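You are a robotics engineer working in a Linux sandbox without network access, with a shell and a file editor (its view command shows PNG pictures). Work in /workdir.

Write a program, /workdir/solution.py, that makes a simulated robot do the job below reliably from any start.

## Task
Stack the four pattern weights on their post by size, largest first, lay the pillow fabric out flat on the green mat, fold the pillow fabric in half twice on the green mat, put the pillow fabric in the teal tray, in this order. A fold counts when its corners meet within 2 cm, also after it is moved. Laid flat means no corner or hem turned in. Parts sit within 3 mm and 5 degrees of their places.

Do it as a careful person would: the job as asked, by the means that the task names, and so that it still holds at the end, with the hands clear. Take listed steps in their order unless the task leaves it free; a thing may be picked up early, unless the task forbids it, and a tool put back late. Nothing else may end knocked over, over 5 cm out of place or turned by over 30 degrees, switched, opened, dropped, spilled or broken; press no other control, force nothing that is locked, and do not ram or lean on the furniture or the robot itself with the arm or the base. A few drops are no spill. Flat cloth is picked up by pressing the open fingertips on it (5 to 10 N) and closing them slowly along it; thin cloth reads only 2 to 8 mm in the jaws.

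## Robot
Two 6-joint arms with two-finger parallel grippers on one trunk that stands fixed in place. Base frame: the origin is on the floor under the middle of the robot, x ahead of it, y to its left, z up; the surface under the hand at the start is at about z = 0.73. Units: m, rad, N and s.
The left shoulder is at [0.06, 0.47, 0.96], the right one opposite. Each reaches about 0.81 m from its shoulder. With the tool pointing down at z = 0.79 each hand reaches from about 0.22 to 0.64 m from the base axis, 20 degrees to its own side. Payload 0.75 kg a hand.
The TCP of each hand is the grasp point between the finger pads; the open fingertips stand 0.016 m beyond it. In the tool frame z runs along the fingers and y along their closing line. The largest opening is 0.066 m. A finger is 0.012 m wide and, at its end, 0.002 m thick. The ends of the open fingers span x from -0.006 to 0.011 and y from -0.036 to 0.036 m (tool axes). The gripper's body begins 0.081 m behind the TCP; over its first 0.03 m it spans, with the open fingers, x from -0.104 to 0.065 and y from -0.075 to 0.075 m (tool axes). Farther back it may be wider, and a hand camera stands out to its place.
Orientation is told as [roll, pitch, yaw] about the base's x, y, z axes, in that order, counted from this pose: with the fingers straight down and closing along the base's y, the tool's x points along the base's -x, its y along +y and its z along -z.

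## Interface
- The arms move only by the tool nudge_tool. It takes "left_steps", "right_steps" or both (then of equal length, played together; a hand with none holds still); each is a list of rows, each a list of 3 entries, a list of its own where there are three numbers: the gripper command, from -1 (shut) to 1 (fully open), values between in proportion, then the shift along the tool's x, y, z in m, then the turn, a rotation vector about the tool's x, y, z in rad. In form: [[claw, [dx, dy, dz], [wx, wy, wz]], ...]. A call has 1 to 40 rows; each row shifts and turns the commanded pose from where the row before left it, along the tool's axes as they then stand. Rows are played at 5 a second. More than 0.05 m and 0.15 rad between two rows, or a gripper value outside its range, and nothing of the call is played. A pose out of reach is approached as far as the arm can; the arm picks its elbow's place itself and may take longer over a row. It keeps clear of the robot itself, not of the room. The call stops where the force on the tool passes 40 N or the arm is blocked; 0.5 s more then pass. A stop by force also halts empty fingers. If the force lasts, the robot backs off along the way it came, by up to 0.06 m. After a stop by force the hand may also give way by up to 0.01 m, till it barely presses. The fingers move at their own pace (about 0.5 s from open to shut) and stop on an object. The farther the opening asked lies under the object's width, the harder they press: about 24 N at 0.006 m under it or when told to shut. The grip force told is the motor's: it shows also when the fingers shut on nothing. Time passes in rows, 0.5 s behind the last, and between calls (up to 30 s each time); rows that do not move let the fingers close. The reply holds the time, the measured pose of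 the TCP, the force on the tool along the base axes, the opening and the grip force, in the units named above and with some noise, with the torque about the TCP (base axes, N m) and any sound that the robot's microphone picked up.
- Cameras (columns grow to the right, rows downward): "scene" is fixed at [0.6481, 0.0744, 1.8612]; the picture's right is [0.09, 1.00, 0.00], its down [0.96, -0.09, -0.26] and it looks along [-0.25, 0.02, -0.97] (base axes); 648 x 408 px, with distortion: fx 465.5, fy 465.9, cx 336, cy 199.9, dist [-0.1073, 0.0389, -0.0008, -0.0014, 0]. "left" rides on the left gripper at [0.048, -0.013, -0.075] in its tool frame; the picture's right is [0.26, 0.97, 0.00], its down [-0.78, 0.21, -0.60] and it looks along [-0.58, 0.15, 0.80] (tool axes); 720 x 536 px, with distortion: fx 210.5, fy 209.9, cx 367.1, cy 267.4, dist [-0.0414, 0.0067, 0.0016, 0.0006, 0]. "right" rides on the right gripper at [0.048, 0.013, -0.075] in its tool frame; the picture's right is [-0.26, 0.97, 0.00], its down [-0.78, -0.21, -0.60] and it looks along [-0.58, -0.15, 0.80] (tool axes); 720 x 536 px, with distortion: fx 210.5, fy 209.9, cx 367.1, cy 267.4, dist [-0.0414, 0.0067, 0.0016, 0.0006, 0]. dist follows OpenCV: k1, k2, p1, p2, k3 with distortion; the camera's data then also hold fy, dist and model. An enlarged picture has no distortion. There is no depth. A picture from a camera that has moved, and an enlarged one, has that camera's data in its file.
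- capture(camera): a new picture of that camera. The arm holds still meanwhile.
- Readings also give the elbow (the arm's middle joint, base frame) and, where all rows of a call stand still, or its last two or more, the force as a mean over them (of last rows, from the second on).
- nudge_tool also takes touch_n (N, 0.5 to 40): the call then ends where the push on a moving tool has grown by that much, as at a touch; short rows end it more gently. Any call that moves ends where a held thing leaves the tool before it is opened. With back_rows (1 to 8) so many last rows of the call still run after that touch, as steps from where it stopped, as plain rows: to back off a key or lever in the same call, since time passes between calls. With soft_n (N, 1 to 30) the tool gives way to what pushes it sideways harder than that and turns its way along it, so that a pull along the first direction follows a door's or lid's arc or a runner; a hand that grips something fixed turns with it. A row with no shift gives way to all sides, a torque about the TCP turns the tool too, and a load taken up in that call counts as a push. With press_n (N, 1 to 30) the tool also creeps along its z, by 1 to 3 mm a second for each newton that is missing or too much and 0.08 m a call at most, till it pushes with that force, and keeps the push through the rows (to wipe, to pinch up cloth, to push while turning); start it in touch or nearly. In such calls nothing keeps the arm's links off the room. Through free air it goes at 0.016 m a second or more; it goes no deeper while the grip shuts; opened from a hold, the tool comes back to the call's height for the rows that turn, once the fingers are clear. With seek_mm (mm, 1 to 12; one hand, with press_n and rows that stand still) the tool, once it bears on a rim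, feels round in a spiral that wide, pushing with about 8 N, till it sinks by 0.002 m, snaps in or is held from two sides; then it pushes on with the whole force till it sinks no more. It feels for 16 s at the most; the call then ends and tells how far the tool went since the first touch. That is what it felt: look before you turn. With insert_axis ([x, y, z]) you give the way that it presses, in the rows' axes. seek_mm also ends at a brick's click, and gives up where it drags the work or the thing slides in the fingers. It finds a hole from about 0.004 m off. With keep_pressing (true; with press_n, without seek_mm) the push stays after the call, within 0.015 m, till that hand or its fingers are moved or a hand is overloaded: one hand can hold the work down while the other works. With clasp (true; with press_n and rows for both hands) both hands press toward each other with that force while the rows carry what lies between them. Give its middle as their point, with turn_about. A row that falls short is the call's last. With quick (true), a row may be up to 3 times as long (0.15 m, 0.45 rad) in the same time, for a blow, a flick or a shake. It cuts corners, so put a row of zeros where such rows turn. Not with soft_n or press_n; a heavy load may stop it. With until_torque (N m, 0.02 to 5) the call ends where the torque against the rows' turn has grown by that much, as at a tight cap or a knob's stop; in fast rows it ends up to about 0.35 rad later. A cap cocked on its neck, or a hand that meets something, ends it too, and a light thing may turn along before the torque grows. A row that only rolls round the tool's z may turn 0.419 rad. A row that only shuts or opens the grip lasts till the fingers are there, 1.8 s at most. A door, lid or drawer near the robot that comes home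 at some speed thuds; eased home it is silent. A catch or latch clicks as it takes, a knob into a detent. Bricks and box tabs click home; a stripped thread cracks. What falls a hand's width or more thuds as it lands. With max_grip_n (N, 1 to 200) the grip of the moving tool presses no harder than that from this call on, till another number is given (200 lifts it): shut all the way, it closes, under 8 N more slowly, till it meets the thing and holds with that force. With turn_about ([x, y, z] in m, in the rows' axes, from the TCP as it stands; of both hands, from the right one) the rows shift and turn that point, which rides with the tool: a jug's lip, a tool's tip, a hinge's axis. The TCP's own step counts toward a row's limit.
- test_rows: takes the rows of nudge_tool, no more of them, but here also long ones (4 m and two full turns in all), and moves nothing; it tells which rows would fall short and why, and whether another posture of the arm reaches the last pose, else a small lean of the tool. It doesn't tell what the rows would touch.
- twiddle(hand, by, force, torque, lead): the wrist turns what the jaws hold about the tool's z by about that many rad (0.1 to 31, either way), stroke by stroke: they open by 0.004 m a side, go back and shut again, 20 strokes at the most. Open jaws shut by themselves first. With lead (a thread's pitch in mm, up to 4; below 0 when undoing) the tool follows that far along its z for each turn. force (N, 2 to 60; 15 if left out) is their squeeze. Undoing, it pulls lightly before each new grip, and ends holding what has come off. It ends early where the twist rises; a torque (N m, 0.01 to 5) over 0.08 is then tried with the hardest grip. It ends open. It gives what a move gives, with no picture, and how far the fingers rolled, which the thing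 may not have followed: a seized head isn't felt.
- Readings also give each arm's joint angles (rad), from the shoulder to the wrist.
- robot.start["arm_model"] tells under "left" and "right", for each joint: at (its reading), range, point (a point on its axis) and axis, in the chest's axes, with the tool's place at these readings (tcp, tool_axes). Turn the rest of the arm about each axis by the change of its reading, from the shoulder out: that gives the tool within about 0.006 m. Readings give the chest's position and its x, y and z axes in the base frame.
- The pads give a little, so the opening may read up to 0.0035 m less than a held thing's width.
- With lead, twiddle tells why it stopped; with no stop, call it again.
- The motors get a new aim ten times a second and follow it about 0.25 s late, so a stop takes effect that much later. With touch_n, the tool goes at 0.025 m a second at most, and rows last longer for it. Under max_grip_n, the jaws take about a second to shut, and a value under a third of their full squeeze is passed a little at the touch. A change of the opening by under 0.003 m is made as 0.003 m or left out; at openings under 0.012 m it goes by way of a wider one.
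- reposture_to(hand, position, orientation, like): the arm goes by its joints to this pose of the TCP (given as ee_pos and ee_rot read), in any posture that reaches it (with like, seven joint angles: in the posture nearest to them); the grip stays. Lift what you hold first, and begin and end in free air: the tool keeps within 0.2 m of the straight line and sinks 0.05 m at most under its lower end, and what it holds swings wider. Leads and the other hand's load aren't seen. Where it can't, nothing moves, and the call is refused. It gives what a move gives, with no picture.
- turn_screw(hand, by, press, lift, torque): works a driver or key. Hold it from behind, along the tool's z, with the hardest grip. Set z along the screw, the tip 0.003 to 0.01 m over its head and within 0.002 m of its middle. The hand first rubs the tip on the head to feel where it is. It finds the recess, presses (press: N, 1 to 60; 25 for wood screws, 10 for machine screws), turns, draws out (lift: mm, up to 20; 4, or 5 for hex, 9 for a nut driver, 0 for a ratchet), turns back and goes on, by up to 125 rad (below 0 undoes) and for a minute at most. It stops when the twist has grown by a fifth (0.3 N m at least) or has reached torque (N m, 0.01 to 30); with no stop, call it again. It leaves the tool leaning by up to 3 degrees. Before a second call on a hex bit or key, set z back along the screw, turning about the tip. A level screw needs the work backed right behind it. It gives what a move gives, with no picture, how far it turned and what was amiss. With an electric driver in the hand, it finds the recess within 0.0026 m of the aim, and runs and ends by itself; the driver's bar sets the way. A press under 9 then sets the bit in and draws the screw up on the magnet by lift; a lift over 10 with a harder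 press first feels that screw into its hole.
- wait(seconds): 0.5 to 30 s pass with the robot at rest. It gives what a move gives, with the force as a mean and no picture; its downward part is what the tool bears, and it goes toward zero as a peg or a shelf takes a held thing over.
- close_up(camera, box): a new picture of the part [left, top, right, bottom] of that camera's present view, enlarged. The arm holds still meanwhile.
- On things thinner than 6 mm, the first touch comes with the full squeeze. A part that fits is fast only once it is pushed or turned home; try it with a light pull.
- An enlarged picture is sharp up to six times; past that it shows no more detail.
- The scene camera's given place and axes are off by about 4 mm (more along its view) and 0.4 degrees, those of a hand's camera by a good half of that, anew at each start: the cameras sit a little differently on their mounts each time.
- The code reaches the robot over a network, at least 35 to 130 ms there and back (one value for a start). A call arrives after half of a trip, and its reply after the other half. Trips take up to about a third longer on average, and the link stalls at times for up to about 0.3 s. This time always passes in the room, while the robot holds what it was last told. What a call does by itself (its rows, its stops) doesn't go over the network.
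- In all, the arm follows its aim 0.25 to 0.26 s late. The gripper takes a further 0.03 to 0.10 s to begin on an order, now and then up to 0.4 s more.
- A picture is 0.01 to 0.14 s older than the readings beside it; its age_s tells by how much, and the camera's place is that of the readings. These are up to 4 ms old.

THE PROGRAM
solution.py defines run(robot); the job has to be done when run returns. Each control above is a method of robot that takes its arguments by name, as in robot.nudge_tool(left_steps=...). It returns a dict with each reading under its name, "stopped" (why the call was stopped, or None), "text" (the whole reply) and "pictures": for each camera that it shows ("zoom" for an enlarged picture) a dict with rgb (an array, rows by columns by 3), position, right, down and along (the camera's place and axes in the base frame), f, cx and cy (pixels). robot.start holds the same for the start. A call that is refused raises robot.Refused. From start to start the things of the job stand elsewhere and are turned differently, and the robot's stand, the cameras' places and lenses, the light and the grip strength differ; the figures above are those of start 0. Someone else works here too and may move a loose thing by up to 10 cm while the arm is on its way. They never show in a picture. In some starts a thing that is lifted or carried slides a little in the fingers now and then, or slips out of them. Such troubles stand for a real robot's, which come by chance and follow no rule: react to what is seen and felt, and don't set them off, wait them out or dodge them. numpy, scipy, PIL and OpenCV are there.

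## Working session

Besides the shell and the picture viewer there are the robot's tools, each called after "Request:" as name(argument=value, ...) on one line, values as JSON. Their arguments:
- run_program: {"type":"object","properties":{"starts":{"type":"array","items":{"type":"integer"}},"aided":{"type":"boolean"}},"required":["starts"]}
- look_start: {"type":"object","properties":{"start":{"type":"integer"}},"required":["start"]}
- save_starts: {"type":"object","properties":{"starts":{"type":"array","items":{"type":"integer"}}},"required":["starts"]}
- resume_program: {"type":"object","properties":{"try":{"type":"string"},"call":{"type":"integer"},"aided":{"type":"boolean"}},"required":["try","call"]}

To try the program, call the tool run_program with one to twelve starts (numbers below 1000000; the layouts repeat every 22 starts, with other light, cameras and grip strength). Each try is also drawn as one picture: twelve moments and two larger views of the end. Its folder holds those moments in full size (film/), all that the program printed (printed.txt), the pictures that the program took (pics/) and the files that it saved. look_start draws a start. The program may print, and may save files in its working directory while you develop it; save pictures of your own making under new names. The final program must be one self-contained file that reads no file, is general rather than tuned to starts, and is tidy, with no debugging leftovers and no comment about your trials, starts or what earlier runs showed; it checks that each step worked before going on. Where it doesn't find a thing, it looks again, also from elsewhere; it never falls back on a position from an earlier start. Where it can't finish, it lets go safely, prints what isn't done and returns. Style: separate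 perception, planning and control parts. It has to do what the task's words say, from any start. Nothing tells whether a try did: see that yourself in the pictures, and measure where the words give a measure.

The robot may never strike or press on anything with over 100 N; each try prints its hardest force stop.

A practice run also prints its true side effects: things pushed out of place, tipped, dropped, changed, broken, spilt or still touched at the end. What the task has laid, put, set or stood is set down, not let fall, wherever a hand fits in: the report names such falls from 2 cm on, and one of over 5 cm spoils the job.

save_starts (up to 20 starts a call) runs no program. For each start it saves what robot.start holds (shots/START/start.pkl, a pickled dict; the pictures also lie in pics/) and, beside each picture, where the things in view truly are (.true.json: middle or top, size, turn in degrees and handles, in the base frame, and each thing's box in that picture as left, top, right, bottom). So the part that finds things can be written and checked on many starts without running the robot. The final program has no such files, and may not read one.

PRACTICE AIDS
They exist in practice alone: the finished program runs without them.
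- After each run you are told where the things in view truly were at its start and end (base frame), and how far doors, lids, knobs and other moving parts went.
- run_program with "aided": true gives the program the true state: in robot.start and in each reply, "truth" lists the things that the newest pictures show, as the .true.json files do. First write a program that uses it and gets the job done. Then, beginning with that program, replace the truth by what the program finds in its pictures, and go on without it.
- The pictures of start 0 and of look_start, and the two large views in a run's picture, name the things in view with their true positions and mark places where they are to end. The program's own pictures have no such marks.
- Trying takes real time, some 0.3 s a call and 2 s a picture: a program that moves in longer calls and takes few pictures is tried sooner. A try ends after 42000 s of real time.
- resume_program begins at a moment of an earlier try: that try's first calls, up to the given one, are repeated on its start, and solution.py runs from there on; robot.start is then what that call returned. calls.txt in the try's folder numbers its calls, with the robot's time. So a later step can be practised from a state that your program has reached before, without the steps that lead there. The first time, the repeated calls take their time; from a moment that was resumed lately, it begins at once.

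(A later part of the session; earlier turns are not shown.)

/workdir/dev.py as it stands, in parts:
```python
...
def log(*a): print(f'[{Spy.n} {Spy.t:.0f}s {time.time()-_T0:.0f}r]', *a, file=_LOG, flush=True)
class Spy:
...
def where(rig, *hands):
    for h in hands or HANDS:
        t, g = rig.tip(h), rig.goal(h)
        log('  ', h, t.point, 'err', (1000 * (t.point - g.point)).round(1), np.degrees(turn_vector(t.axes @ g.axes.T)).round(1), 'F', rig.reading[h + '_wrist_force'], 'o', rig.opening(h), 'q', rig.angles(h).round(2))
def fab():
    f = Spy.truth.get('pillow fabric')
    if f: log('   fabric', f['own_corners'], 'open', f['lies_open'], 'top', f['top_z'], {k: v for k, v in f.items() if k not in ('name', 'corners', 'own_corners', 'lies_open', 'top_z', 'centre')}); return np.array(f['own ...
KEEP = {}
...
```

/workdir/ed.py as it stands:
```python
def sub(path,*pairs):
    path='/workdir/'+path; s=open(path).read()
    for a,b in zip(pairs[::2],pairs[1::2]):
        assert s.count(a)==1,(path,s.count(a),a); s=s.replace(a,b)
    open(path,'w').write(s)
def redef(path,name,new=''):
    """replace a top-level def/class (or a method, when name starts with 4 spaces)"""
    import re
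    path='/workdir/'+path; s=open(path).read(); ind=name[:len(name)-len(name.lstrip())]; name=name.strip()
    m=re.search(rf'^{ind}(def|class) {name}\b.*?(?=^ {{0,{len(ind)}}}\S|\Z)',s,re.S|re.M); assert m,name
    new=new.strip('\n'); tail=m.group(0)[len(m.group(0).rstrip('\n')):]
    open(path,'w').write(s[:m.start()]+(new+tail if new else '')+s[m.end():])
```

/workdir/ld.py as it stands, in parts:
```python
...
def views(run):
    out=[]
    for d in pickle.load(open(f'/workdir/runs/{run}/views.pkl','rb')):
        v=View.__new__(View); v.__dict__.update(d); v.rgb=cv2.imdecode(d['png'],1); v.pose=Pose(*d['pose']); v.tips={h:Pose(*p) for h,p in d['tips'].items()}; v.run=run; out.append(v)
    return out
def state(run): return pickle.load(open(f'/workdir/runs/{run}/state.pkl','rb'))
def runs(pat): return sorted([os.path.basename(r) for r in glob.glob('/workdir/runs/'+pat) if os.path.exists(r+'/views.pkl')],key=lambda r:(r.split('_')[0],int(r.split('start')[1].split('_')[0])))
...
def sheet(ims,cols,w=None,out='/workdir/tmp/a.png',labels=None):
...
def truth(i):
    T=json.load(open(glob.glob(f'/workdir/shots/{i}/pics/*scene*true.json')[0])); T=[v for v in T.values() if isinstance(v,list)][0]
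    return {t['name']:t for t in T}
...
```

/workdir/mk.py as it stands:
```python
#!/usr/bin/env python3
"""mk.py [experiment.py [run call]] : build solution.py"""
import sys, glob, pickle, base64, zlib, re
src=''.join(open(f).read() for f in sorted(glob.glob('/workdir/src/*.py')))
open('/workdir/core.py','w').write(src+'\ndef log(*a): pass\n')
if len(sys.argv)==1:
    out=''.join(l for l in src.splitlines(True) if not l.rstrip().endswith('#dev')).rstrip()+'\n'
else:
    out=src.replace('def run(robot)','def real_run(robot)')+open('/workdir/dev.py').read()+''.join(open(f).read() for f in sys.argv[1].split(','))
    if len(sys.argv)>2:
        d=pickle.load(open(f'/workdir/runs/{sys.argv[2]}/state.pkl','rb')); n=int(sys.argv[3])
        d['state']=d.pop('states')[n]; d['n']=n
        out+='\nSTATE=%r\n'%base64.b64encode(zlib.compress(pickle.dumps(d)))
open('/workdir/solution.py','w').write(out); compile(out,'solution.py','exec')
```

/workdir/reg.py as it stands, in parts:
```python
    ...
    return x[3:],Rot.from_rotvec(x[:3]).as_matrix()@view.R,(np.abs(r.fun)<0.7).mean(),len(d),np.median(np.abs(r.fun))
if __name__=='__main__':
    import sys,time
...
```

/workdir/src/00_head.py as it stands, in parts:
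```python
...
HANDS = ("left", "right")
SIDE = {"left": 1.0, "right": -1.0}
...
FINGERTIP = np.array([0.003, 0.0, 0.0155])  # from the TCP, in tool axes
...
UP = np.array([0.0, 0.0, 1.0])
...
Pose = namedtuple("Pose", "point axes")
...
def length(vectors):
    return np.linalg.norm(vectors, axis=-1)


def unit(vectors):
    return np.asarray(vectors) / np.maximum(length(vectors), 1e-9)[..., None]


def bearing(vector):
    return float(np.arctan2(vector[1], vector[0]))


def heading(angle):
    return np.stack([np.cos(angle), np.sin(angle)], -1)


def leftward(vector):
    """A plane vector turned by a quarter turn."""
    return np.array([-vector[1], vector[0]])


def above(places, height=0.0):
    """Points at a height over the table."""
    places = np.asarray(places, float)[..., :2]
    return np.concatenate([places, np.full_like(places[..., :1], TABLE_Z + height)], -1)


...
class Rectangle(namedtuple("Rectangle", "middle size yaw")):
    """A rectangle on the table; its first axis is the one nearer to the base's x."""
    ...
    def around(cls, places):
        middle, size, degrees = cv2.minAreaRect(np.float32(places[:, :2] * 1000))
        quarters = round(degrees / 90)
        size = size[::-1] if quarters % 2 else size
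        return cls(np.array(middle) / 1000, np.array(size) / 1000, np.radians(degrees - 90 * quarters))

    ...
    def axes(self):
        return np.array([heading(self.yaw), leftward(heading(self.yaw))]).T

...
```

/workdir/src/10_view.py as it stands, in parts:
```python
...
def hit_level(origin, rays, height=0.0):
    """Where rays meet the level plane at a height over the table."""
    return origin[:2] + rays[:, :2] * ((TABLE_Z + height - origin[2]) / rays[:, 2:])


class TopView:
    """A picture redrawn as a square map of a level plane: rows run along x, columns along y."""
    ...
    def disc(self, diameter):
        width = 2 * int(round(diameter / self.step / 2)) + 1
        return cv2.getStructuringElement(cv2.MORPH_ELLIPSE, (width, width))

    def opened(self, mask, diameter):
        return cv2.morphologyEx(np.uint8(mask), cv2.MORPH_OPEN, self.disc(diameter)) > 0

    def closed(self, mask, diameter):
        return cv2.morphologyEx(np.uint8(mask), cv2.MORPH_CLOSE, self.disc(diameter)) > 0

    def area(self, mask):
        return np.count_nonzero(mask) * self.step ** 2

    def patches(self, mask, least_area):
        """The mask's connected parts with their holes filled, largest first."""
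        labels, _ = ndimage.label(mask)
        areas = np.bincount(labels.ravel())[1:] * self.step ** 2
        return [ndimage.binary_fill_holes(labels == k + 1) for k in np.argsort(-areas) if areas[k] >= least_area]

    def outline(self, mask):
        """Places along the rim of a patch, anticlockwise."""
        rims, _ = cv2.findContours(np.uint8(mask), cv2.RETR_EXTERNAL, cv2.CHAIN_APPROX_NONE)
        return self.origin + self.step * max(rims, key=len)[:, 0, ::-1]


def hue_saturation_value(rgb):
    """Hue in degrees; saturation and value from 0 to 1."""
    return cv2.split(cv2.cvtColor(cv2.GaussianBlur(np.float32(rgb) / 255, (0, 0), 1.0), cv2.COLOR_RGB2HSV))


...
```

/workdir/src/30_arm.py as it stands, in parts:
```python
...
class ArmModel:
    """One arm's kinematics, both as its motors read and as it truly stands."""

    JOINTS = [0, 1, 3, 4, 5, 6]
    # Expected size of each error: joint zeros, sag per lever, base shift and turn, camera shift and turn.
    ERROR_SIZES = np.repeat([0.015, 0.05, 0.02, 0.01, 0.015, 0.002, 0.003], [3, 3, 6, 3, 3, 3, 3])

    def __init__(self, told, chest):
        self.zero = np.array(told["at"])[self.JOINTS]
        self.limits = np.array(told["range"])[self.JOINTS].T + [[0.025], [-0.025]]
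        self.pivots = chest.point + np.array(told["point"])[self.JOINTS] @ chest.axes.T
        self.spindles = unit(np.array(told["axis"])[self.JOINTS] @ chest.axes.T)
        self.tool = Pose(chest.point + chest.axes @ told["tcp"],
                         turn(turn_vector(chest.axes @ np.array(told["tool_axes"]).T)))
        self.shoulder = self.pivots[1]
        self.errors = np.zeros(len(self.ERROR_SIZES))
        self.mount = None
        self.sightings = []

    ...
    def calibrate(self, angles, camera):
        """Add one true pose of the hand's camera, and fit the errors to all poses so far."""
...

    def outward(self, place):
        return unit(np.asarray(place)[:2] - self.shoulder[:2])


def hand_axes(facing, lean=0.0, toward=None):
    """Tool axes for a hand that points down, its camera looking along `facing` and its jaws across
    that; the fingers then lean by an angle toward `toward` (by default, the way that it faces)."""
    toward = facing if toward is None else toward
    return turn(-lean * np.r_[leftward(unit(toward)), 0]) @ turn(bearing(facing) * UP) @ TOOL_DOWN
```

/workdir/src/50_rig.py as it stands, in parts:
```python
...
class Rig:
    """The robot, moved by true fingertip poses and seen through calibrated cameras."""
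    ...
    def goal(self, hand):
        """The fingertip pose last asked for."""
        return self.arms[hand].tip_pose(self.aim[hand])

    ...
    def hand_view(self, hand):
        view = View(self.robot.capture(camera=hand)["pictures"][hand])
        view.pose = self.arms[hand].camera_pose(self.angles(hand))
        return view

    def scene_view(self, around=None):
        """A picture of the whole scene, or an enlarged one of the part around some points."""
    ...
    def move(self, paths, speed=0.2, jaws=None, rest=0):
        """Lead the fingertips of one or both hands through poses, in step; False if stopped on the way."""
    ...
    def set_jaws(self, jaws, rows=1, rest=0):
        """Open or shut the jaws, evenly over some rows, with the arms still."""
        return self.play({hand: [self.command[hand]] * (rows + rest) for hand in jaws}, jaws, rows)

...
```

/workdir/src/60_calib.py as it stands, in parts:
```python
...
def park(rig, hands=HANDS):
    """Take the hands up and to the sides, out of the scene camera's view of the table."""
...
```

View /workdir/tmp/a.png

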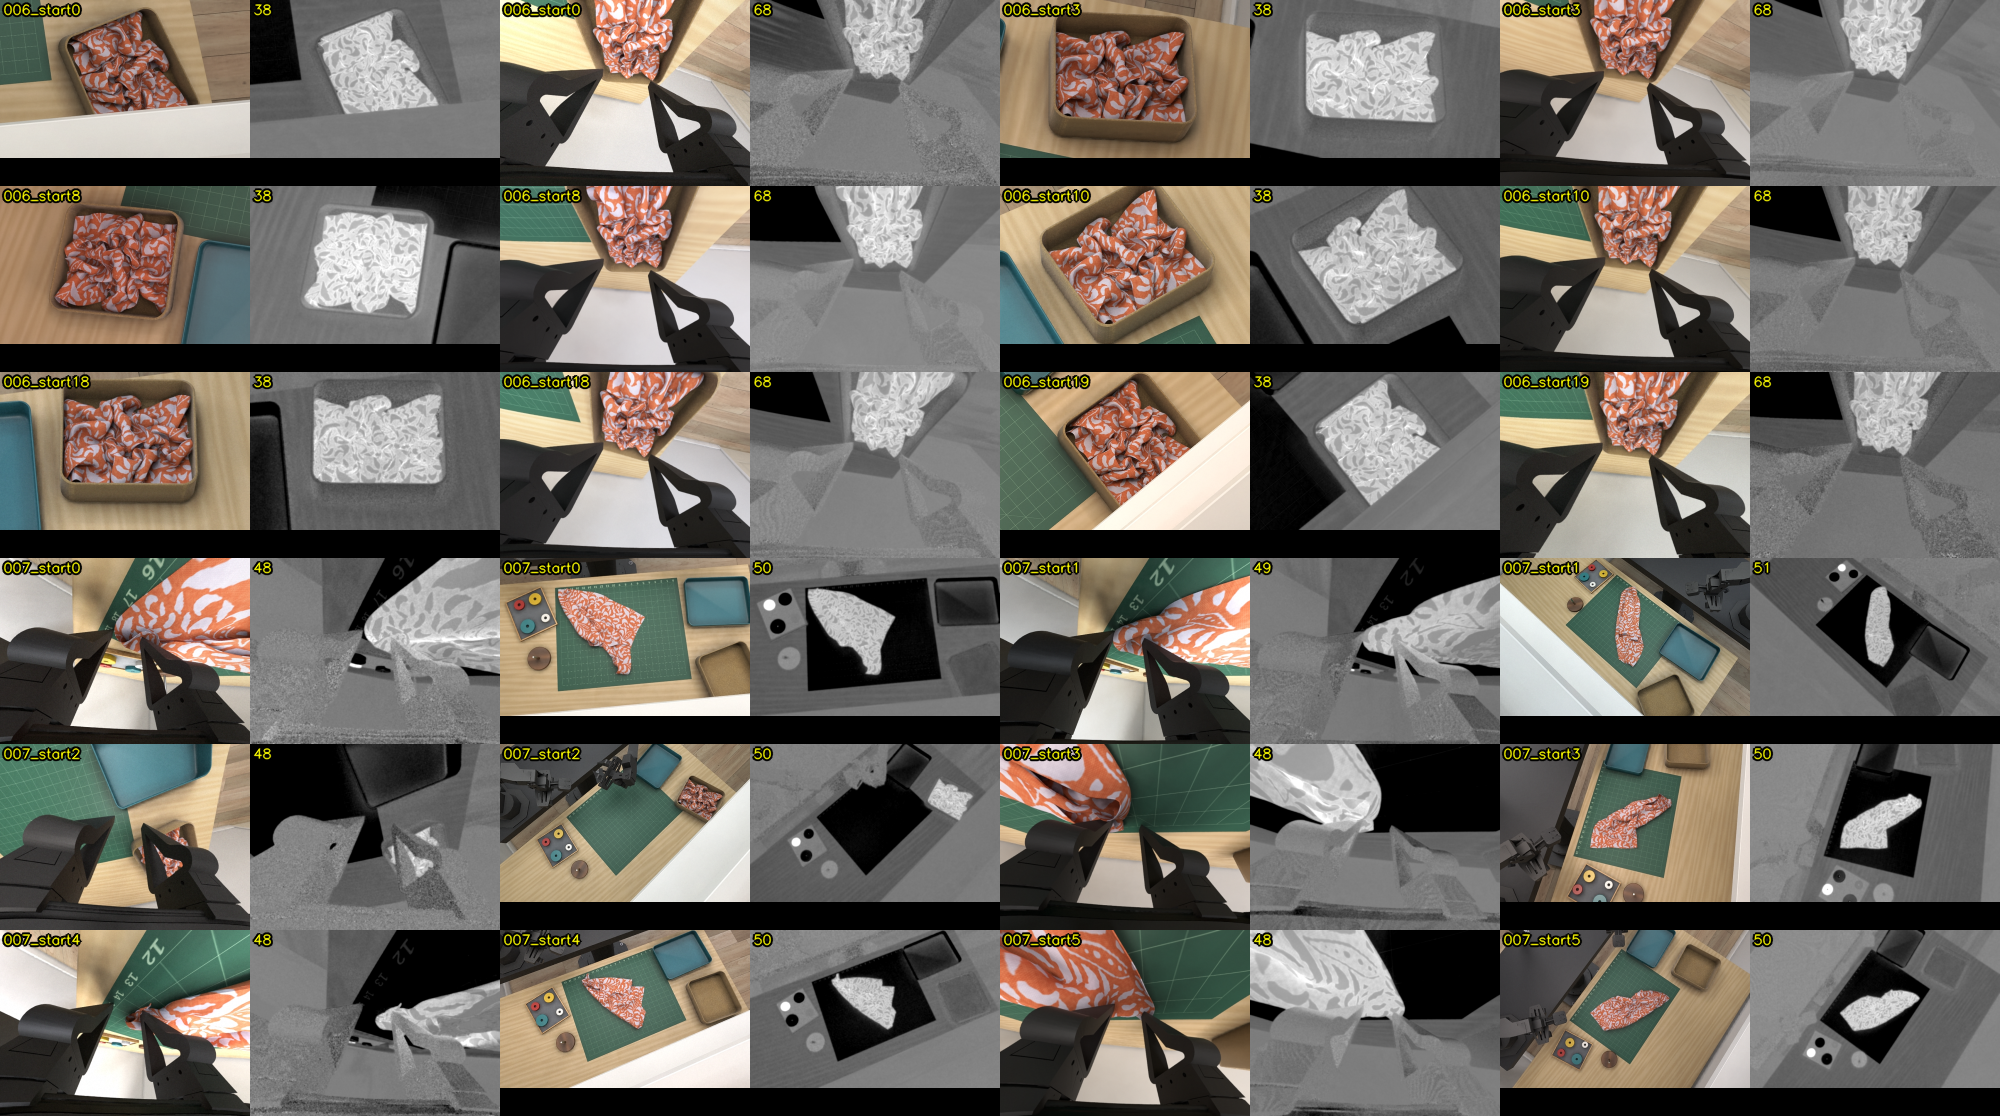

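```bash
cd /workdir; cat > src/20_fabric_view.py <<'E'
def tint(rgb):
    """How far colours lie from green toward magenta: about 0 for grey, and the same in light and shade."""
    light = np.log(cv2.GaussianBlur(np.float32(rgb), (0, 0), 1.0) + 12)
    return light @ np.float32([1, -2, 1])


def fabric_patches(top):
    """The parts of a map that show the orange and lavender print, largest first."""
    hue, saturation, value = hue_saturation_value(top.rgb)
    tints = tint(top.rgb)
    orange = (hue > 5) & (hue < 28) & (saturation > 0.4) & (tints > 0.13)
    if top.area(orange) < 2e-4:
        return []
    bright = value > 0.4 * np.median(value[orange])
    printed = (tints > np.median(tints[orange]) - 0.27) & (bright | (saturation > 0.35))
    printed &= cv2.dilate(np.uint8(orange & bright), top.disc(0.036)) > 0
    return top.patches(top.opened(top.closed(printed, 0.003), 0.003), 4e-4)


E
cat > src/35_reach.py <<'E'
def reaching(arm, point, facing=None, lean=0.0):
    """The most upright pose, from a given lean on, in which a hand gets its fingertips to a point."""
    outward = arm.outward(point)
    for angle in np.arange(lean, 1.6, 0.02):
        pose = Pose(point, hand_axes(outward if facing is None else facing, angle, outward))
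        if arm.reaches(pose):
            break
    return pose


def pinching(arm, point, closing, lean=0.0):
    """A pose with both fingertips at one height that close as nearly along a line as the reach allows."""
    outward = arm.outward(point)
    twist = (bearing(leftward(closing)) - bearing(outward) + np.pi / 2) % np.pi - np.pi / 2
    for share, angle in product(np.linspace(1, 0, 11), np.arange(lean, 0.9, 0.02)):
        pose = Pose(point, hand_axes(heading(bearing(outward) + share * twist), angle))
        if arm.reaches(pose):
            break
    return pose


E
python3 - <<'E'
import sys; sys.path.insert(0,'/workdir')
from ed import *
sub('src/30_arm.py',"        self.pivots = chest.point","        self.limits[0, 2] = self.LEAST_ELBOW_BEND\n        self.pivots = chest.point",
"    JOINTS = [0, 1, 3, 4, 5, 6]\n","    JOINTS = [0, 1, 3, 4, 5, 6]\n    LEAST_ELBOW_BEND = 0.45\n    WRIST_REACH = 0.583\n",
"        self.shoulder = self.pivots[1]\n","        self.shoulder = self.pivots[1]\n        self.hand_length = length(self.tool.point - self.pivots[4]) + FINGERTIP[2]\n",
"    def outward(self, place):","""    def reaches(self, pose):
        wrist = pose.point - self.hand_length * pose.axes[:, 2]
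        return length(wrist - self.shoulder - self.errors[12:15]) < self.WRIST_REACH

    def outward(self, place):""")
E
cat >> dev.py <<'E'
FOCALS=[465,328,323,335,377,316,358,452,301,287,336,358,420,373,321,294,409,330,454,510,494,323]
def variant(rig, starts):
    return int(np.argmin([abs(FOCALS[s] + 0.5 - rig.scene.focal[0]) for s in starts]))
E
cat > e5.py <<'E'
def look(rig,mat):
    v=rig.scene_view(above(mat._replace(size=mat.size+0.12).corners)); C=fab()
    top=TopView(v,mat.middle,0.34,0.001); P=fabric_patches(top)
    log('   area',[round(top.area(p),4) for p in P], P and Rectangle.around(top.outline(P[0])))
    return C+KEEP['off'],top,P[0]
def inward(top,mask,c,r=0.05):
    pts=top.places[mask]; near=pts[length(pts-c[:2])<r]
    return unit(near.mean(0)-c[:2])
def pinch(rig,poses,width=0.035,depth=0.012):
    up=lambda p,h:Pose(p.point+h*UP,p.axes)
    rig.move({h:[up(rig.goal(h),0.06 if rig.goal(h).point[2]<0.8 else 0.001),reaching(rig.arms[h],p.point+0.10*UP,-p.axes[:2,0]),up(p,0.025)] for h,p in poses.items()},jaws={h:width for h in poses})
    rig.move({h:up(p,-depth) for h,p in poses.items()},speed=0.06); where(rig,*poses)
    rig.set_jaws({h:0 for h in poses},rows=4); where(rig,*poses)
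    rig.move({h:up(p,0.03) for h,p in poses.items()},speed=0.1); where(rig,*poses)
    for h in poses: rig.hand_view(h)
def lay(rig,mat,span,drop,near):
    far=min(near+drop+0.06,0.65)
    way=[(far-0.08,drop*0.7,0.85),(far,drop+0.04,1),(far,drop+0.015,1),(far-0.3*(far-near),0.75*drop,1),(near+0.03,0.03,1),(near,0.004,1)]
    paths={h:[reaching(rig.arms[h],above((x,mat.middle[1]+SIDE[h]*span*s/2),z),None,0.35) for x,z,s in way] for h in HANDS}
    rig.move({h:p[:2] for h,p in paths.items()},rest=2); where(rig); look(rig,mat)
    rig.move({h:p[2:] for h,p in paths.items()}); where(rig)
def release(rig,hands):
    rig.set_jaws({h:0.03 for h in hands},rows=1)
    for h in hands: rig.hand_view(h)
    rig.move({h:Pose(rig.goal(h).point+0.06*UP,rig.goal(h).axes) for h in hands})
    park(rig,hands)
def main(robot):
    rig=Rig(robot); mat=calibrate(rig)
    park(rig); rig.scene_view()
    off=np.r_[mat.middle-Spy.truth['green mat']['top'][:2],0]; KEEP['off']=off
    L,R=rig.arms['left'],rig.arms['right']
    C=fab()+off
    d=unit((C.mean(0)-C[2])[:2]); g=C[2][:2]+0.045*d
    P=pinching(L,above(g,0.008),leftward(d))
    rig.move({'left':Pose(above(g,0.11),P.axes)},jaws={'left':0.03})
    rig.move({'left':P},speed=0.1); where(rig,'left')
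    rig.set_jaws({'left':0},rows=3); where(rig,'left')
    P0=np.array([0.38,-0.04]); P1=np.array([0.40,0.22])
    rig.move({'left':[reaching(L,above(g+0.03*d,0.15)),reaching(L,above(L.shoulder[:2]+0.55*L.outward(g),0.53),None,0.9),reaching(L,above(P0,0.50),None,0.9)]},speed=0.24,rest=2); where(rig,'left')
    rig.move({'left':[reaching(L,above(P0+(P1-P0)*s,z),None,l) for s,z,l in ((0,0.46,0.8),(1,0.24,0.5))]},speed=0.2); where(rig,'left')
    C,top,m=look(rig,mat); k=np.argmin(C[:,1]); d=inward(top,m,C[k]); log('tip',k,d)
    pinch(rig,{'right':pinching(R,above(C[k,:2]+0.025*d),leftward(d))})
    lay(rig,mat,0.40,0.25,0.32)
    release(rig,['left'])
    C,top,m=look(rig,mat); j={0:1,1:0,2:3,3:2}[k]; d=inward(top,m,C[j]); log('peak',j,d)
    pinch(rig,{'left':pinching(L,above(C[j,:2]+0.025*d),leftward(d))})
    near=mat.middle[0]-0.21+0.05
    lay(rig,mat,0.355,0.29,near); release(rig,HANDS)
    C,top,m=look(rig,mat)
    far=sorted(np.argsort(-C[:,0])[:2],key=lambda i:-C[i,1]); poses={}
    for h,i in zip(HANDS,far):
        d=inward(top,m,C[i]); poses[h]=pinching(rig.arms[h],above(C[i,:2]+0.025*d),leftward(d))
    pinch(rig,poses,width=0.025)
    lay(rig,mat,0.355,0.29,near); release(rig,HANDS); look(rig,mat)
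E
./mk.py e5.py
```

```text
(no output)
```

Request:
run_program(starts=[0,1,2,3,4,5,6,7], aided=true)

```text
start 0: the program ran to its end; ended at 125 s after 85 calls; force stops 0; side effects: none; picture: runs/008_start0/film.png
truly, at the start (base frame, m): weight post middle [0.554, -0.252, 0.772], turned 93.0 degrees; large pattern weight middle [0.424, -0.294, 0.744], turned -69.0 degrees; medium pattern weight middle [0.313, -0.263, 0.744], turned -69.0 degrees; small pattern weight middle [0.332, -0.328, 0.744], turned -79.0 degrees; tiny pattern weight middle [0.396, -0.222, 0.744], turned -69.0 degrees; pillow fabric middle [0.685, 0.479, 0.753], its own corners [[0.739, 0.59, 0.745], [0.573, 0.54, 0.739], [0.615, 0.371, 0.739], [0.809, 0.431, 0.747]], 27% lying open; green mat top [0.475, 0.075, 0.73], turned 90.0 degrees; fabric tray top [0.39, 0.48, 0.734], turned -93.0 degrees; pattern weight tray middle [0.369, -0.283, 0.736], turned -69.0 degrees; teal tray middle [0.39, 0.48, 0.75], turned -93.0 degrees
truly, at the end (base frame, m): weight post middle [0.554, -0.252, 0.772], turned 93.0 degrees; large pattern weight middle [0.424, -0.294, 0.744], turned -69.0 degrees; medium pattern weight middle [0.313, -0.263, 0.744], turned -69.0 degrees; small pattern weight middle [0.332, -0.328, 0.744], turned -79.0 degrees; tiny pattern weight middle [0.396, -0.222, 0.744], turned -69.0 degrees; pillow fabric middle [0.522, -0.068, 0.74], its own corners [[0.286, -0.092, 0.75], [0.702, -0.016, 0.738], [0.593, 0.001, 0.731], [0.573, -0.162, 0.732]], 33% lying open; green mat top [0.475, 0.075, 0.73], turned 90.0 degrees; fabric tray top [0.39, 0.48, 0.734], turned -93.0 degrees; pattern weight tray middle [0.369, -0.283, 0.736], turned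 -69.0 degrees; teal tray middle [0.39, 0.48, 0.75], turned -93.0 degrees

start 1: the program ran to its end; ended at 124 s after 85 calls; force stops 0; side effects: none; picture: runs/008_start1/film.png
truly, at the start (base frame, m): weight post middle [0.565, -0.33, 0.772], turned -36.0 degrees; large pattern weight middle [0.407, -0.416, 0.744], turned -94.0 degrees; medium pattern weight middle [0.318, -0.342, 0.744], turned -94.0 degrees; small pattern weight middle [0.332, -0.428, 0.744], turned -92.0 degrees; tiny pattern weight middle [0.412, -0.339, 0.744], turned -94.0 degrees; pillow fabric middle [0.647, 0.384, 0.753], its own corners [[0.761, 0.43, 0.745], [0.605, 0.505, 0.739], [0.523, 0.352, 0.739], [0.706, 0.266, 0.747]], 28% lying open; green mat top [0.475, -0.025, 0.73], turned 90.0 degrees; fabric tray top [0.37, 0.328, 0.734], turned -85.0 degrees; pattern weight tray middle [0.362, -0.383, 0.736], turned -94.0 degrees; teal tray middle [0.37, 0.328, 0.75], turned -85.0 degrees
truly, at the end (base frame, m): weight post middle [0.565, -0.33, 0.772], turned -36.0 degrees; large pattern weight middle [0.407, -0.416, 0.744], turned -94.0 degrees; medium pattern weight middle [0.318, -0.342, 0.744], turned -94.0 degrees; small pattern weight middle [0.332, -0.428, 0.744], turned -92.0 degrees; tiny pattern weight middle [0.412, -0.339, 0.744], turned -94.0 degrees; pillow fabric middle [0.53, -0.171, 0.741], its own corners [[0.295, -0.194, 0.731], [0.682, -0.097, 0.731], [0.595, -0.058, 0.731], [0.528, -0.286, 0.732]], 35% lying open; green mat top [0.475, -0.025, 0.73], turned 90.0 degrees; fabric tray top [0.371, 0.349, 0.734], turned -87.0 degrees; teal tray middle [0.371, 0.349, 0.75], turned -87.0 degrees; pattern weight tray middle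 [0.362, -0.383, 0.736], turned -94.0 degrees

start 2: the program ran to its end; ended at 120 s after 85 calls; force stops 0; side effects: none; picture: runs/008_start2/film.png
truly, at the start (base frame, m): weight post middle [0.533, -0.404, 0.772], turned 109.0 degrees; large pattern weight middle [0.398, -0.451, 0.744], turned -98.0 degrees; medium pattern weight middle [0.315, -0.371, 0.744], turned -98.0 degrees; small pattern weight middle [0.305, -0.449, 0.744], turned -98.0 degrees; tiny pattern weight middle [0.409, -0.375, 0.744], turned -98.0 degrees; pillow fabric middle [0.696, 0.342, 0.753], its own corners [[0.748, 0.454, 0.745], [0.583, 0.402, 0.739], [0.628, 0.234, 0.739], [0.82, 0.296, 0.747]], 27% lying open; green mat top [0.475, -0.025, 0.73], turned 90.0 degrees; fabric tray top [0.383, 0.321, 0.734], turned -81.0 degrees; pattern weight tray middle [0.356, -0.415, 0.736], turned -98.0 degrees; teal tray middle [0.383, 0.321, 0.75], turned -81.0 degrees
truly, at the end (base frame, m): weight post middle [0.533, -0.404, 0.772], turned 109.0 degrees; large pattern weight middle [0.398, -0.451, 0.744], turned -98.0 degrees; medium pattern weight middle [0.315, -0.371, 0.744], turned -98.0 degrees; small pattern weight middle [0.305, -0.449, 0.744], turned -98.0 degrees; tiny pattern weight middle [0.409, -0.375, 0.744], turned -98.0 degrees; pillow fabric middle [0.526, 0.119, 0.741], its own corners [[0.603, -0.088, 0.731], [0.512, 0.249, 0.746], [0.304, 0.173, 0.733], [0.681, 0.087, 0.74]], 34% lying open; green mat top [0.475, -0.025, 0.73], turned 90.0 degrees; fabric tray top [0.384, 0.353, 0.734], turned -85.0 degrees; teal tray middle [0.384, 0.353, 0.75], turned -85.0 degrees; pattern weight tray middle [0.356, -0.415, 0.736], turned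 -98.0 degrees

start 3: the program ran to its end; ended at 127 s after 85 calls; force stops 0; side effects: none; picture: runs/008_start3/film.png
truly, at the start (base frame, m): weight post middle [0.569, -0.28, 0.772], turned -178.0 degrees; large pattern weight middle [0.437, -0.342, 0.744], turned -105.0 degrees; medium pattern weight middle [0.365, -0.253, 0.744], turned -105.0 degrees; small pattern weight middle [0.331, -0.317, 0.744], turned -63.0 degrees; tiny pattern weight middle [0.457, -0.268, 0.744], turned -105.0 degrees; pillow fabric middle [0.679, 0.483, 0.753], its own corners [[0.743, 0.588, 0.745], [0.573, 0.554, 0.739], [0.599, 0.382, 0.739], [0.798, 0.424, 0.747]], 28% lying open; green mat top [0.475, 0.075, 0.73], turned 90.0 degrees; fabric tray top [0.384, 0.413, 0.734], turned -91.0 degrees; teal tray middle [0.384, 0.413, 0.75], turned -91.0 degrees; pattern weight tray middle [0.399, -0.301, 0.736], turned -105.0 degrees; remnant basket middle [0.681, 0.48, 0.76], turned -80.0 degrees
truly, at the end (base frame, m): weight post middle [0.569, -0.28, 0.772], turned -178.0 degrees; large pattern weight middle [0.437, -0.342, 0.744], turned -105.0 degrees; medium pattern weight middle [0.365, -0.253, 0.744], turned -105.0 degrees; small pattern weight middle [0.331, -0.317, 0.744], turned -63.0 degrees; tiny pattern weight middle [0.457, -0.268, 0.744], turned -105.0 degrees; pillow fabric middle [0.487, 0.233, 0.744], its own corners [[0.411, 0.084, 0.731], [0.444, 0.299, 0.788], [0.373, 0.299, 0.731], [0.693, 0.205, 0.741]], 36% lying open; green mat top [0.475, 0.075, 0.73], turned 90.0 degrees; fabric tray top [0.386, 0.442, 0.734], turned -94.0 degrees; pattern weight tray middle [0.399, -0.301, 0.736], turned -105.0 degrees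; teal tray middle [0.386, 0.442, 0.75], turned -94.0 degrees

start 4: the program ran to its end; ended at 130 s after 87 calls; force stops 0; side effects: none; picture: runs/008_start4/film.png
truly, at the start (base frame, m): weight post middle [0.562, -0.352, 0.772], turned 2.0 degrees; large pattern weight middle [0.422, -0.427, 0.744], turned 68.0 degrees; medium pattern weight middle [0.327, -0.363, 0.744], turned -77.0 degrees; small pattern weight middle [0.344, -0.439, 0.744], turned -77.0 degrees; tiny pattern weight middle [0.415, -0.334, 0.744], turned -77.0 degrees; pillow fabric middle [0.63, 0.399, 0.753], its own corners [[0.716, 0.488, 0.745], [0.543, 0.493, 0.739], [0.53, 0.319, 0.739], [0.733, 0.315, 0.747]], 27% lying open; green mat top [0.475, -0.025, 0.73], turned 90.0 degrees; fabric tray top [0.368, 0.356, 0.734], turned -88.0 degrees; teal tray middle [0.368, 0.356, 0.75], turned -88.0 degrees; pattern weight tray middle [0.38, -0.39, 0.736], turned -77.0 degrees
truly, at the end (base frame, m): weight post middle [0.562, -0.352, 0.772], turned 2.0 degrees; large pattern weight middle [0.422, -0.427, 0.744], turned 68.0 degrees; medium pattern weight middle [0.327, -0.363, 0.744], turned -77.0 degrees; small pattern weight middle [0.344, -0.439, 0.744], turned -77.0 degrees; tiny pattern weight middle [0.415, -0.334, 0.744], turned -77.0 degrees; pillow fabric middle [0.525, -0.177, 0.742], its own corners [[0.313, -0.228, 0.735], [0.685, -0.079, 0.731], [0.579, -0.087, 0.731], [0.542, -0.271, 0.731]], 29% lying open; green mat top [0.475, -0.025, 0.73], turned 90.0 degrees; fabric tray top [0.368, 0.356, 0.734], turned -88.0 degrees; teal tray middle [0.368, 0.356, 0.75], turned -88.0 degrees; pattern weight tray middle [0.38, -0.39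, 0.736], turned -77.0 degrees

start 5: the program ran to its end; ended at 128 s after 86 calls; force stops 0; side effects: none; picture: runs/008_start5/film.png
truly, at the start (base frame, m): weight post middle [0.574, -0.277, 0.772], turned -60.0 degrees; large pattern weight middle [0.427, -0.377, 0.744], turned -82.0 degrees; medium pattern weight middle [0.344, -0.328, 0.744], turned -149.0 degrees; small pattern weight middle [0.337, -0.4, 0.744], turned -82.0 degrees; tiny pattern weight middle [0.419, -0.289, 0.744], turned 31.0 degrees; pillow fabric middle [0.681, 0.433, 0.753], its own corners [[0.752, 0.534, 0.745], [0.58, 0.512, 0.739], [0.595, 0.338, 0.739], [0.795, 0.366, 0.747]], 27% lying open; green mat top [0.475, 0.025, 0.73], turned 90.0 degrees; fabric tray top [0.385, 0.411, 0.734], turned -86.0 degrees; pattern weight tray middle [0.377, -0.354, 0.736], turned -82.0 degrees
truly, at the end (base frame, m): weight post middle [0.574, -0.277, 0.772], turned -60.0 degrees; large pattern weight middle [0.427, -0.377, 0.744], turned -82.0 degrees; medium pattern weight middle [0.344, -0.328, 0.744], turned -149.0 degrees; small pattern weight middle [0.337, -0.4, 0.744], turned -82.0 degrees; tiny pattern weight middle [0.419, -0.289, 0.744], turned 31.0 degrees; pillow fabric middle [0.497, -0.14, 0.742], its own corners [[0.325, -0.178, 0.731], [0.722, -0.135, 0.738], [0.595, -0.059, 0.731], [0.294, -0.136, 0.731]], 36% lying open; green mat top [0.475, 0.025, 0.73], turned 90.0 degrees; fabric tray top [0.385, 0.411, 0.734], turned -86.0 degrees; pattern weight tray middle [0.377, -0.354, 0.736], turned -82.0 degrees; teal tray middle [0.385, 0.411, 0.75], turned -86.0 degrees

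start 6: the program ran to its end; ended at 124 s after 85 calls; force stops 0; side effects: none; picture: runs/008_start6/film.png
truly, at the start (base frame, m): weight post middle [0.544, -0.309, 0.772], turned -153.0 degrees; large pattern weight middle [0.416, -0.442, 0.744], turned -94.0 degrees; medium pattern weight middle [0.328, -0.368, 0.744], turned -94.0 degrees; small pattern weight middle [0.325, -0.454, 0.744], turned -151.0 degrees; tiny pattern weight middle [0.421, -0.365, 0.744], turned -94.0 degrees; pillow fabric middle [0.656, 0.328, 0.753], its own corners [[0.773, 0.368, 0.745], [0.621, 0.451, 0.739], [0.53, 0.303, 0.739], [0.709, 0.207, 0.747]], 27% lying open; green mat top [0.475, -0.025, 0.73], turned 90.0 degrees; fabric tray top [0.366, 0.381, 0.734], turned -96.0 degrees; teal tray middle [0.366, 0.381, 0.75], turned -96.0 degrees; pattern weight tray middle [0.371, -0.409, 0.736], turned -94.0 degrees
truly, at the end (base frame, m): weight post middle [0.597, -0.271, 0.772], turned -153.0 degrees; large pattern weight middle [0.416, -0.442, 0.744], turned -94.0 degrees; medium pattern weight middle [0.328, -0.368, 0.744], turned -94.0 degrees; small pattern weight middle [0.325, -0.454, 0.744], turned -151.0 degrees; tiny pattern weight middle [0.421, -0.365, 0.744], turned -94.0 degrees; pillow fabric middle [0.528, -0.169, 0.741], its own corners [[0.318, -0.213, 0.733], [0.695, -0.109, 0.75], [0.547, -0.087, 0.731], [0.561, -0.237, 0.744]], 28% lying open; green mat top [0.475, -0.025, 0.73], turned 90.0 degrees; fabric tray top [0.366, 0.381, 0.734], turned -96.0 degrees; teal tray middle [0.366, 0.381, 0.75], turned -96.0 degrees; pattern weight tray middle [0.371, -0.409, 0.736], turned -94.0 degrees

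start 7: the program ran to its end; ended at 109 s after 77 calls; force stops 0; side effects: none; picture: runs/008_start7/film.png
truly, at the start (base frame, m): weight post middle [0.573, -0.366, 0.772], turned 131.0 degrees; large pattern weight middle [0.403, -0.447, 0.744], turned -94.0 degrees; medium pattern weight middle [0.324, -0.37, 0.744], turned 111.0 degrees; small pattern weight middle [0.325, -0.443, 0.744], turned 1.0 degrees; tiny pattern weight middle [0.408, -0.371, 0.744], turned -94.0 degrees; pillow fabric middle [0.65, 0.318, 0.753], its own corners [[0.746, 0.395, 0.745], [0.574, 0.422, 0.739], [0.54, 0.251, 0.739], [0.741, 0.222, 0.747]], 27% lying open; green mat top [0.475, -0.025, 0.73], turned 90.0 degrees; fabric tray top [0.394, 0.366, 0.734], turned -94.0 degrees; pattern weight tray middle [0.358, -0.414, 0.736], turned -94.0 degrees; teal tray middle [0.394, 0.366, 0.75], turned -94.0 degrees; remnant basket middle [0.65, 0.315, 0.76], turned -100.0 degrees
truly, at the end (base frame, m): weight post middle [0.573, -0.366, 0.772], turned 131.0 degrees; large pattern weight middle [0.403, -0.447, 0.744], turned -94.0 degrees; medium pattern weight middle [0.324, -0.37, 0.744], turned 111.0 degrees; small pattern weight middle [0.325, -0.443, 0.744], turned 1.0 degrees; tiny pattern weight middle [0.408, -0.371, 0.744], turned -94.0 degrees; pillow fabric middle [0.457, 0.147, 0.742], its own corners [[0.553, 0.119, 0.74], [0.453, 0.213, 0.775], [0.604, 0.089, 0.74], [0.527, 0.087, 0.73]], 25% lying open; green mat top [0.475, -0.025, 0.73], turned 90.0 degrees; fabric tray top [0.394, 0.366, 0.734], turned -94.0 degrees; remnant basket middle [0.65, 0.315, 0.76], turned -100.0 degrees; teal tray middle [0.394, 0.366, 0.75],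 turned -94.0 degrees
.tolist(),
                                           ^^^^^^^^^^^^^^^^^^^^^^^^^^^^^^^^^
                                           like=self.reading[hand + "_joint angles"])
                                           ^^^^^^^^^^^^^^^^^^^^^^^^^^^^^^^^^^^^^^^^^^
  File "solution.py", line 647, in call
    r = getattr(s._r, name)(**kw); Spy.t = r.get('t', Spy.t)
           ~~~~~~~~~~~~^^
Refused: it found no way there; nothing moved
```

```bash
cd /workdir; grep -v ' lag ' runs/008_start0/log.txt | tail -n +24 | cut -c1-210; cat > tops.py <<'E'
import sys; sys.path.insert(0,'/workdir')
from ld import *
def tops(pat,first=36,w=240,last=9999,reach=0.34,out='/workdir/tmp/a.png',sel=None):
    rows=[]
    for r in runs(pat):
        mat=Rectangle(*state(r)['keep']['mat']); row=[]
        for v in views(r):
            if v.kind=='scene_view' and first<=v.n<=last:
                t=TopView(v,mat.middle,reach,reach/w); im=t.rgb.copy()
                f=v.truth.get('pillow fabric')
                if f:
                    off=mat.middle-v.truth['green mat']['top'][:2]
                    for k,c in enumerate(f['own_corners']):
                        c=np.array(c)+np.r_[off,0]; p=hit_level(v.pose.point,(c-v.pose.point)[None])[0]
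                        q=tuple(int(x) for x in ((p-t.origin)/t.step)[::-1]); cv2.circle(im,q,4,(0,0,255),-1); cv2.putText(im,str(k),(q[0]+5,q[1]),0,0.9,(0,255,255),2)
                row.append((im,f"{r.split('start')[1]}:{v.n} {f['lies_open'] if f else ''}"))
        rows.append(row if sel is None else row[sel])
    n=max(map(len,rows)); Z=(np.zeros((8,8,3),np.uint8),'')
    flat=[x for row in rows for x in row+[Z]*(n-len(row))]
    sheet([x[0] for x in flat],n*max(1,1950//(n*w)),w,labels=[x[1] for x in flat],out=out)
if __name__=='__main__': tops(sys.argv[1],*map(int,sys.argv[2:]))
E
python3 tops.py '008*' 37 240
```

```text
[37 30s 39r]    fabric [[0.739, 0.59, 0.745], [0.573, 0.54, 0.739], [0.615, 0.371, 0.739], [0.809, 0.431, 0.747]] open 0.27 top 0.794 {}
[39 37s 48r]    left [0.6353 0.4144 0.7364] err [-0.3  3.1 -1.6] [0.1 0.4 0.5] F [1.2, -0.8, 6.8] o 0.0293 q [ 0.11  1.12  0.74 -0.05  1.29  1.19]
[40 43s 90r]    left [0.6357 0.4155 0.7362] err [ 0.1  4.2 -1.8] [0.2 0.3 0.6] F [-1.0, 0.2, 7.3] o 0.0031 q [ 0.11  1.12  0.74 -0.05  1.29  1.19]
[41 50s 130r]    left [ 0.3778 -0.0457  1.2244] err [-2.2 -5.7 -5.6] [ 0.5  0.3 -0.2] F [-4.5, 7.9, -7.3] o 0.0017 q [ 1.01  0.38  0.72 -0.01  1.08  0.04]
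[42 52s 143r]    left [0.399  0.2207 0.9688] err [-1.   0.7 -1.2] [0.1 0.2 0.1] F [3.7, -3.1, -0.2] o 0.0017 q [ 0.63 -0.05  1.97 -0.01  0.74  0.04]
[43 52s 144r]    fabric [[0.481, 0.004, 0.744], [0.437, 0.214, 0.772], [0.378, 0.21, 0.891], [0.379, 0.072, 0.731]] open 0.2 top 0.995 {}
[43 52s 144r]    area [np.float64(0.0317)] Rectangle(middle=array([0.4254, 0.1502]), size=array([0.1505, 0.306 ]), yaw=np.float64(0.4261651629049869))
[43 52s 144r] tip 0 [-0.2691  0.9631]
[45 58s 165r]    right [0.4767 0.031  0.7346] err [ 0.4 -3.3 -2.5] [-0.2  0.3 -0.1] F [-8.8, -10.0, 7.0] o 0.0355 q [ 0.7   1.2   0.73  0.66  1.   -1.4 ]
[46 65s 187r]    right [0.4788 0.0328 0.7342] err [ 2.5 -1.6 -2.8] [ 0.2 -0.2 -0.2] F [-0.7, -1.4, 5.1] o 0.0021 q [ 0.7   1.2   0.72  0.66  0.99 -1.41]
[47 66s 192r]    right [0.4699 0.0252 0.7439] err [ -1.3  -4.9 -16.1] [-1.2  0.9 -0.2] F [9.2, 7.7, -4.4] o 0.0021 q [ 0.7   1.16  0.75  0.63  1.04 -1.36]
[49 69s 209r]    left [0.6285 0.2755 1.0167] err [-1.5 -1.5 -3.3] [ 0.2  0.5 -0.1] F [-10.3, 2.9, -4.2] o 0.0018 q [ 0.34  0.64  0.76 -0.02  1.33  0.05]
[49 69s 209r]    right [ 0.6289 -0.1242  1.0051] err [ -1.1  -1.2 -14.9] [-0.5  1.4 -0. ] F [0.5, 1.2, -2.5] o 0.0021 q [ 0.53  0.71  0.77  0.02  1.01 -0.06]
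[50 69s 210r]    fabric [[0.611, -0.136, 1.014], [0.661, 0.217, 0.821], [0.616, 0.277, 0.939], [0.623, 0.041, 0.779]] open 0.18 top 1.043 {}
[50 69s 210r]    area [np.float64(0.0305)] Rectangle(middle=array([0.6428, 0.0851]), size=array([0.1197, 0.5468]), yaw=np.float64(0.13164526249149922))
[51 73s 226r]    left [0.3206 0.2766 0.733 ] err [ 0.6 -0.4 -1. ] [-0.2 -0.3 -0.1] F [1.5, -1.0, 5.6] o 0.0018 q [ 0.64  0.35  2.46  0.03 -0.01 -0.01]
[51 73s 226r]    right [ 0.3194 -0.1225  0.7346] err [-0.6  0.5  0.6] [ 0.2 -0.1  0.2] F [1.6, 1.4, 3.2] o 0.0021 q [ 0.9   0.53  2.04  0.03  0.26 -0.09]
[56 78s 247r]    fabric [[0.308, -0.141, 0.748], [0.548, 0.212, 0.732], [0.418, 0.272, 0.731], [0.557, 0.026, 0.732]] open 0.55 top 0.762 {}
[56 78s 247r]    area [np.float64(0.074)] Rectangle(middle=array([0.431 , 0.1135]), size=array([0.242 , 0.4446]), yaw=np.float64(0.01249934996009705))
[56 78s 247r] peak 1 [-0.9586 -0.2846]
[58 83s 263r]    left [0.5281 0.2043 0.7313] err [ 7.1 -2.6 13.3] [-0.7 -1.1  0.3] F [-4.4, 1.1, 20.1] o 0.0339 q [ 0.51  0.94  1.13 -0.01  1.07  0.85]
[59 89s 278r]    left [0.5317 0.2049 0.7308] err [10.6 -1.9 12.8] [-1.  -1.6  0.5] F [-3.3, 2.2, 17.1] o 0.0 q [ 0.51  0.94  1.12 -0.01  1.06  0.85]
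[60 90s 281r]    left [0.52   0.2097 0.75  ] err [ -1.    2.8 -10. ] [0.3 0.8 0.5] F [5.1, -2.6, -3.4] o 0.0 q [ 0.51  0.9   1.14 -0.01  1.13  0.85]
[62 94s 293r]    left [0.6513 0.2538 1.0531] err [ 1.3 -0.7 -6.9] [0.3 0.6 0.3] F [-10.5, 4.0, -3.4] o 0.0 q [ 0.36  0.61  0.76 -0.02  1.16  0.05]
[62 94s 293r]    right [ 0.6521 -0.1012  1.0481] err [  2.1  -0.7 -11.9] [-0.8  1.  -0.1] F [3.5, 2.7, -0.9] o 0.0021 q [ 0.54  0.72  0.71  0.02  0.86 -0.06]
[63 94s 294r]    fabric [[0.634, -0.114, 1.049], [0.766, 0.026, 0.732], [0.611, 0.014, 0.731], [0.647, -0.125, 0.787]] open 0.25 top 1.062 {}
[63 94s 294r]    area [np.float64(0.0376)] Rectangle(middle=array([ 0.6349, -0.0616]), size=array([0.2438, 0.2192]), yaw=np.float64(-0.15922454262143948))
[64 98s 306r]    left [0.3146 0.2521 0.7345] err [ 2.7 -2.3  0.5] [-0.1  0.1  0.3] F [0.7, -0.3, 2.0] o 0.0 q [ 0.7   0.36  2.42 -0.01  0.03  0.04]
[64 98s 306r]    right [ 0.3098 -0.1009  0.7338] err [-2.2 -0.4 -0.2] [-0.1  0.1  0.1] F [0.2, 0.9, 2.7] o 0.0021 q [ 0.95  0.55  1.98  0.02  0.3  -0.08]
[70 102s 316r]    fabric [[0.291, -0.107, 0.753], [0.703, -0.016, 0.738], [0.593, 0.001, 0.731], [0.573, -0.162, 0.732]] open 0.32 top 0.768 {}
[70 102s 317r]    area [np.float64(0.0432)] Rectangle(middle=array([ 0.5099, -0.0746]), size=array([0.3879, 0.2067]), yaw=np.float64(0.5416917594120791))
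[72 110s 331r]    left [ 0.5856 -0.0249  0.7563] err [-1.   0.8 -7.6] [ 0.5  0.3 -0.2] F [-7.9, 4.6, 3.6] o 0.027 q [ 0.65  1.21  0.74  0.81  0.54 -1.09]
[72 110s 331r]    right [ 0.6812 -0.0249  0.8145] err [-0.2 -2.7 -9.6] [-0.5  0.7 -0.1] F [2.9, 1.8, 1.8] o 0.0241 q [ 0.61  1.21  0.62  0.04  0.35 -0.08]
[73 112s 332r]    left [ 0.5858 -0.025   0.7565] err [-0.8  0.7 -7.4] [ 0.4  0.4 -0.2] F [-8.1, 4.8, 3.4] o 0.0 q [ 0.65  1.21  0.74  0.81  0.54 -1.09]
[73 112s 332r]    right [ 0.6788 -0.0249  0.8088] err [ -2.6  -2.7 -15.3] [-0.8  0.9  0.2] F [-5.5, -3.2, 1.7] o 0.0 q [ 0.61  1.21  0.63  0.05  0.34 -0.09]
[74 113s 336r]    left [ 0.5735 -0.014   0.743 ] err [ -3.1   4.1 -17. ] [0.9 1.  0.2] F [8.3, -6.0, -4.3] o 0.0 q [ 0.64  1.19  0.81  0.76  0.56 -1.03]
[74 113s 336r]    right [ 0.6826 -0.0247  0.8272] err [ -2.2  -4.9 -24.7] [-1.1  1.7 -0.4] F [1.4, 0.6, -1.1] o 0.0 q [ 0.61  1.22  0.53  0.02  0.47 -0.06]
[77 117s 341r]    left [0.6481 0.2563 1.054 ] err [-1.9  1.8 -6. ] [0.2 0.7 0.2] F [-9.9, 3.7, -3.9] o 0.0 q [ 0.35  0.59  0.79 -0.02  1.15  0.05]
[77 117s 341r]    right [ 0.6529 -0.1034  1.0471] err [  2.9  -2.9 -12.9] [-0.7  0.8  0.1] F [-1.2, -0.8, -2.9] o 0.0 q [ 0.54  0.72  0.73  0.03  0.84 -0.07]
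[78 117s 342r]    fabric [[0.291, -0.108, 0.753], [0.702, -0.016, 0.738], [0.593, 0.001, 0.731], [0.573, -0.162, 0.732]] open 0.33 top 0.768 {}
[78 117s 342r]    area [np.float64(0.043)] Rectangle(middle=array([ 0.5101, -0.0743]), size=array([0.3866, 0.2069]), yaw=np.float64(0.5429511682915776))
[79 120s 346r]    left [0.3111 0.254  0.7343] err [-0.9 -0.5  0.3] [ 0.1  0.1 -0.1] F [0.6, -1.3, 2.3] o 0.0 q [ 0.71  0.35  2.43 -0.04  0.02  0.07]
[79 120s 346r]    right [ 0.3134 -0.0995  0.7321] err [ 1.4  1.  -1.9] [ 0.1 -0.2  0.1] F [-1.2, -1.8, 13.2] o 0.0 q [ 0.94  0.56  1.97  0.02  0.29 -0.08]
[85 125s 359r]    fabric [[0.286, -0.092, 0.75], [0.702, -0.016, 0.738], [0.593, 0.001, 0.731], [0.573, -0.162, 0.732]] open 0.33 top 0.768 {}
[85 125s 359r]    area [np.float64(0.044)] Rectangle(middle=array([ 0.5033, -0.0755]), size=array([0.404 , 0.2106]), yaw=np.float64(0.502525880972288))
[85 125s 359r] end
```

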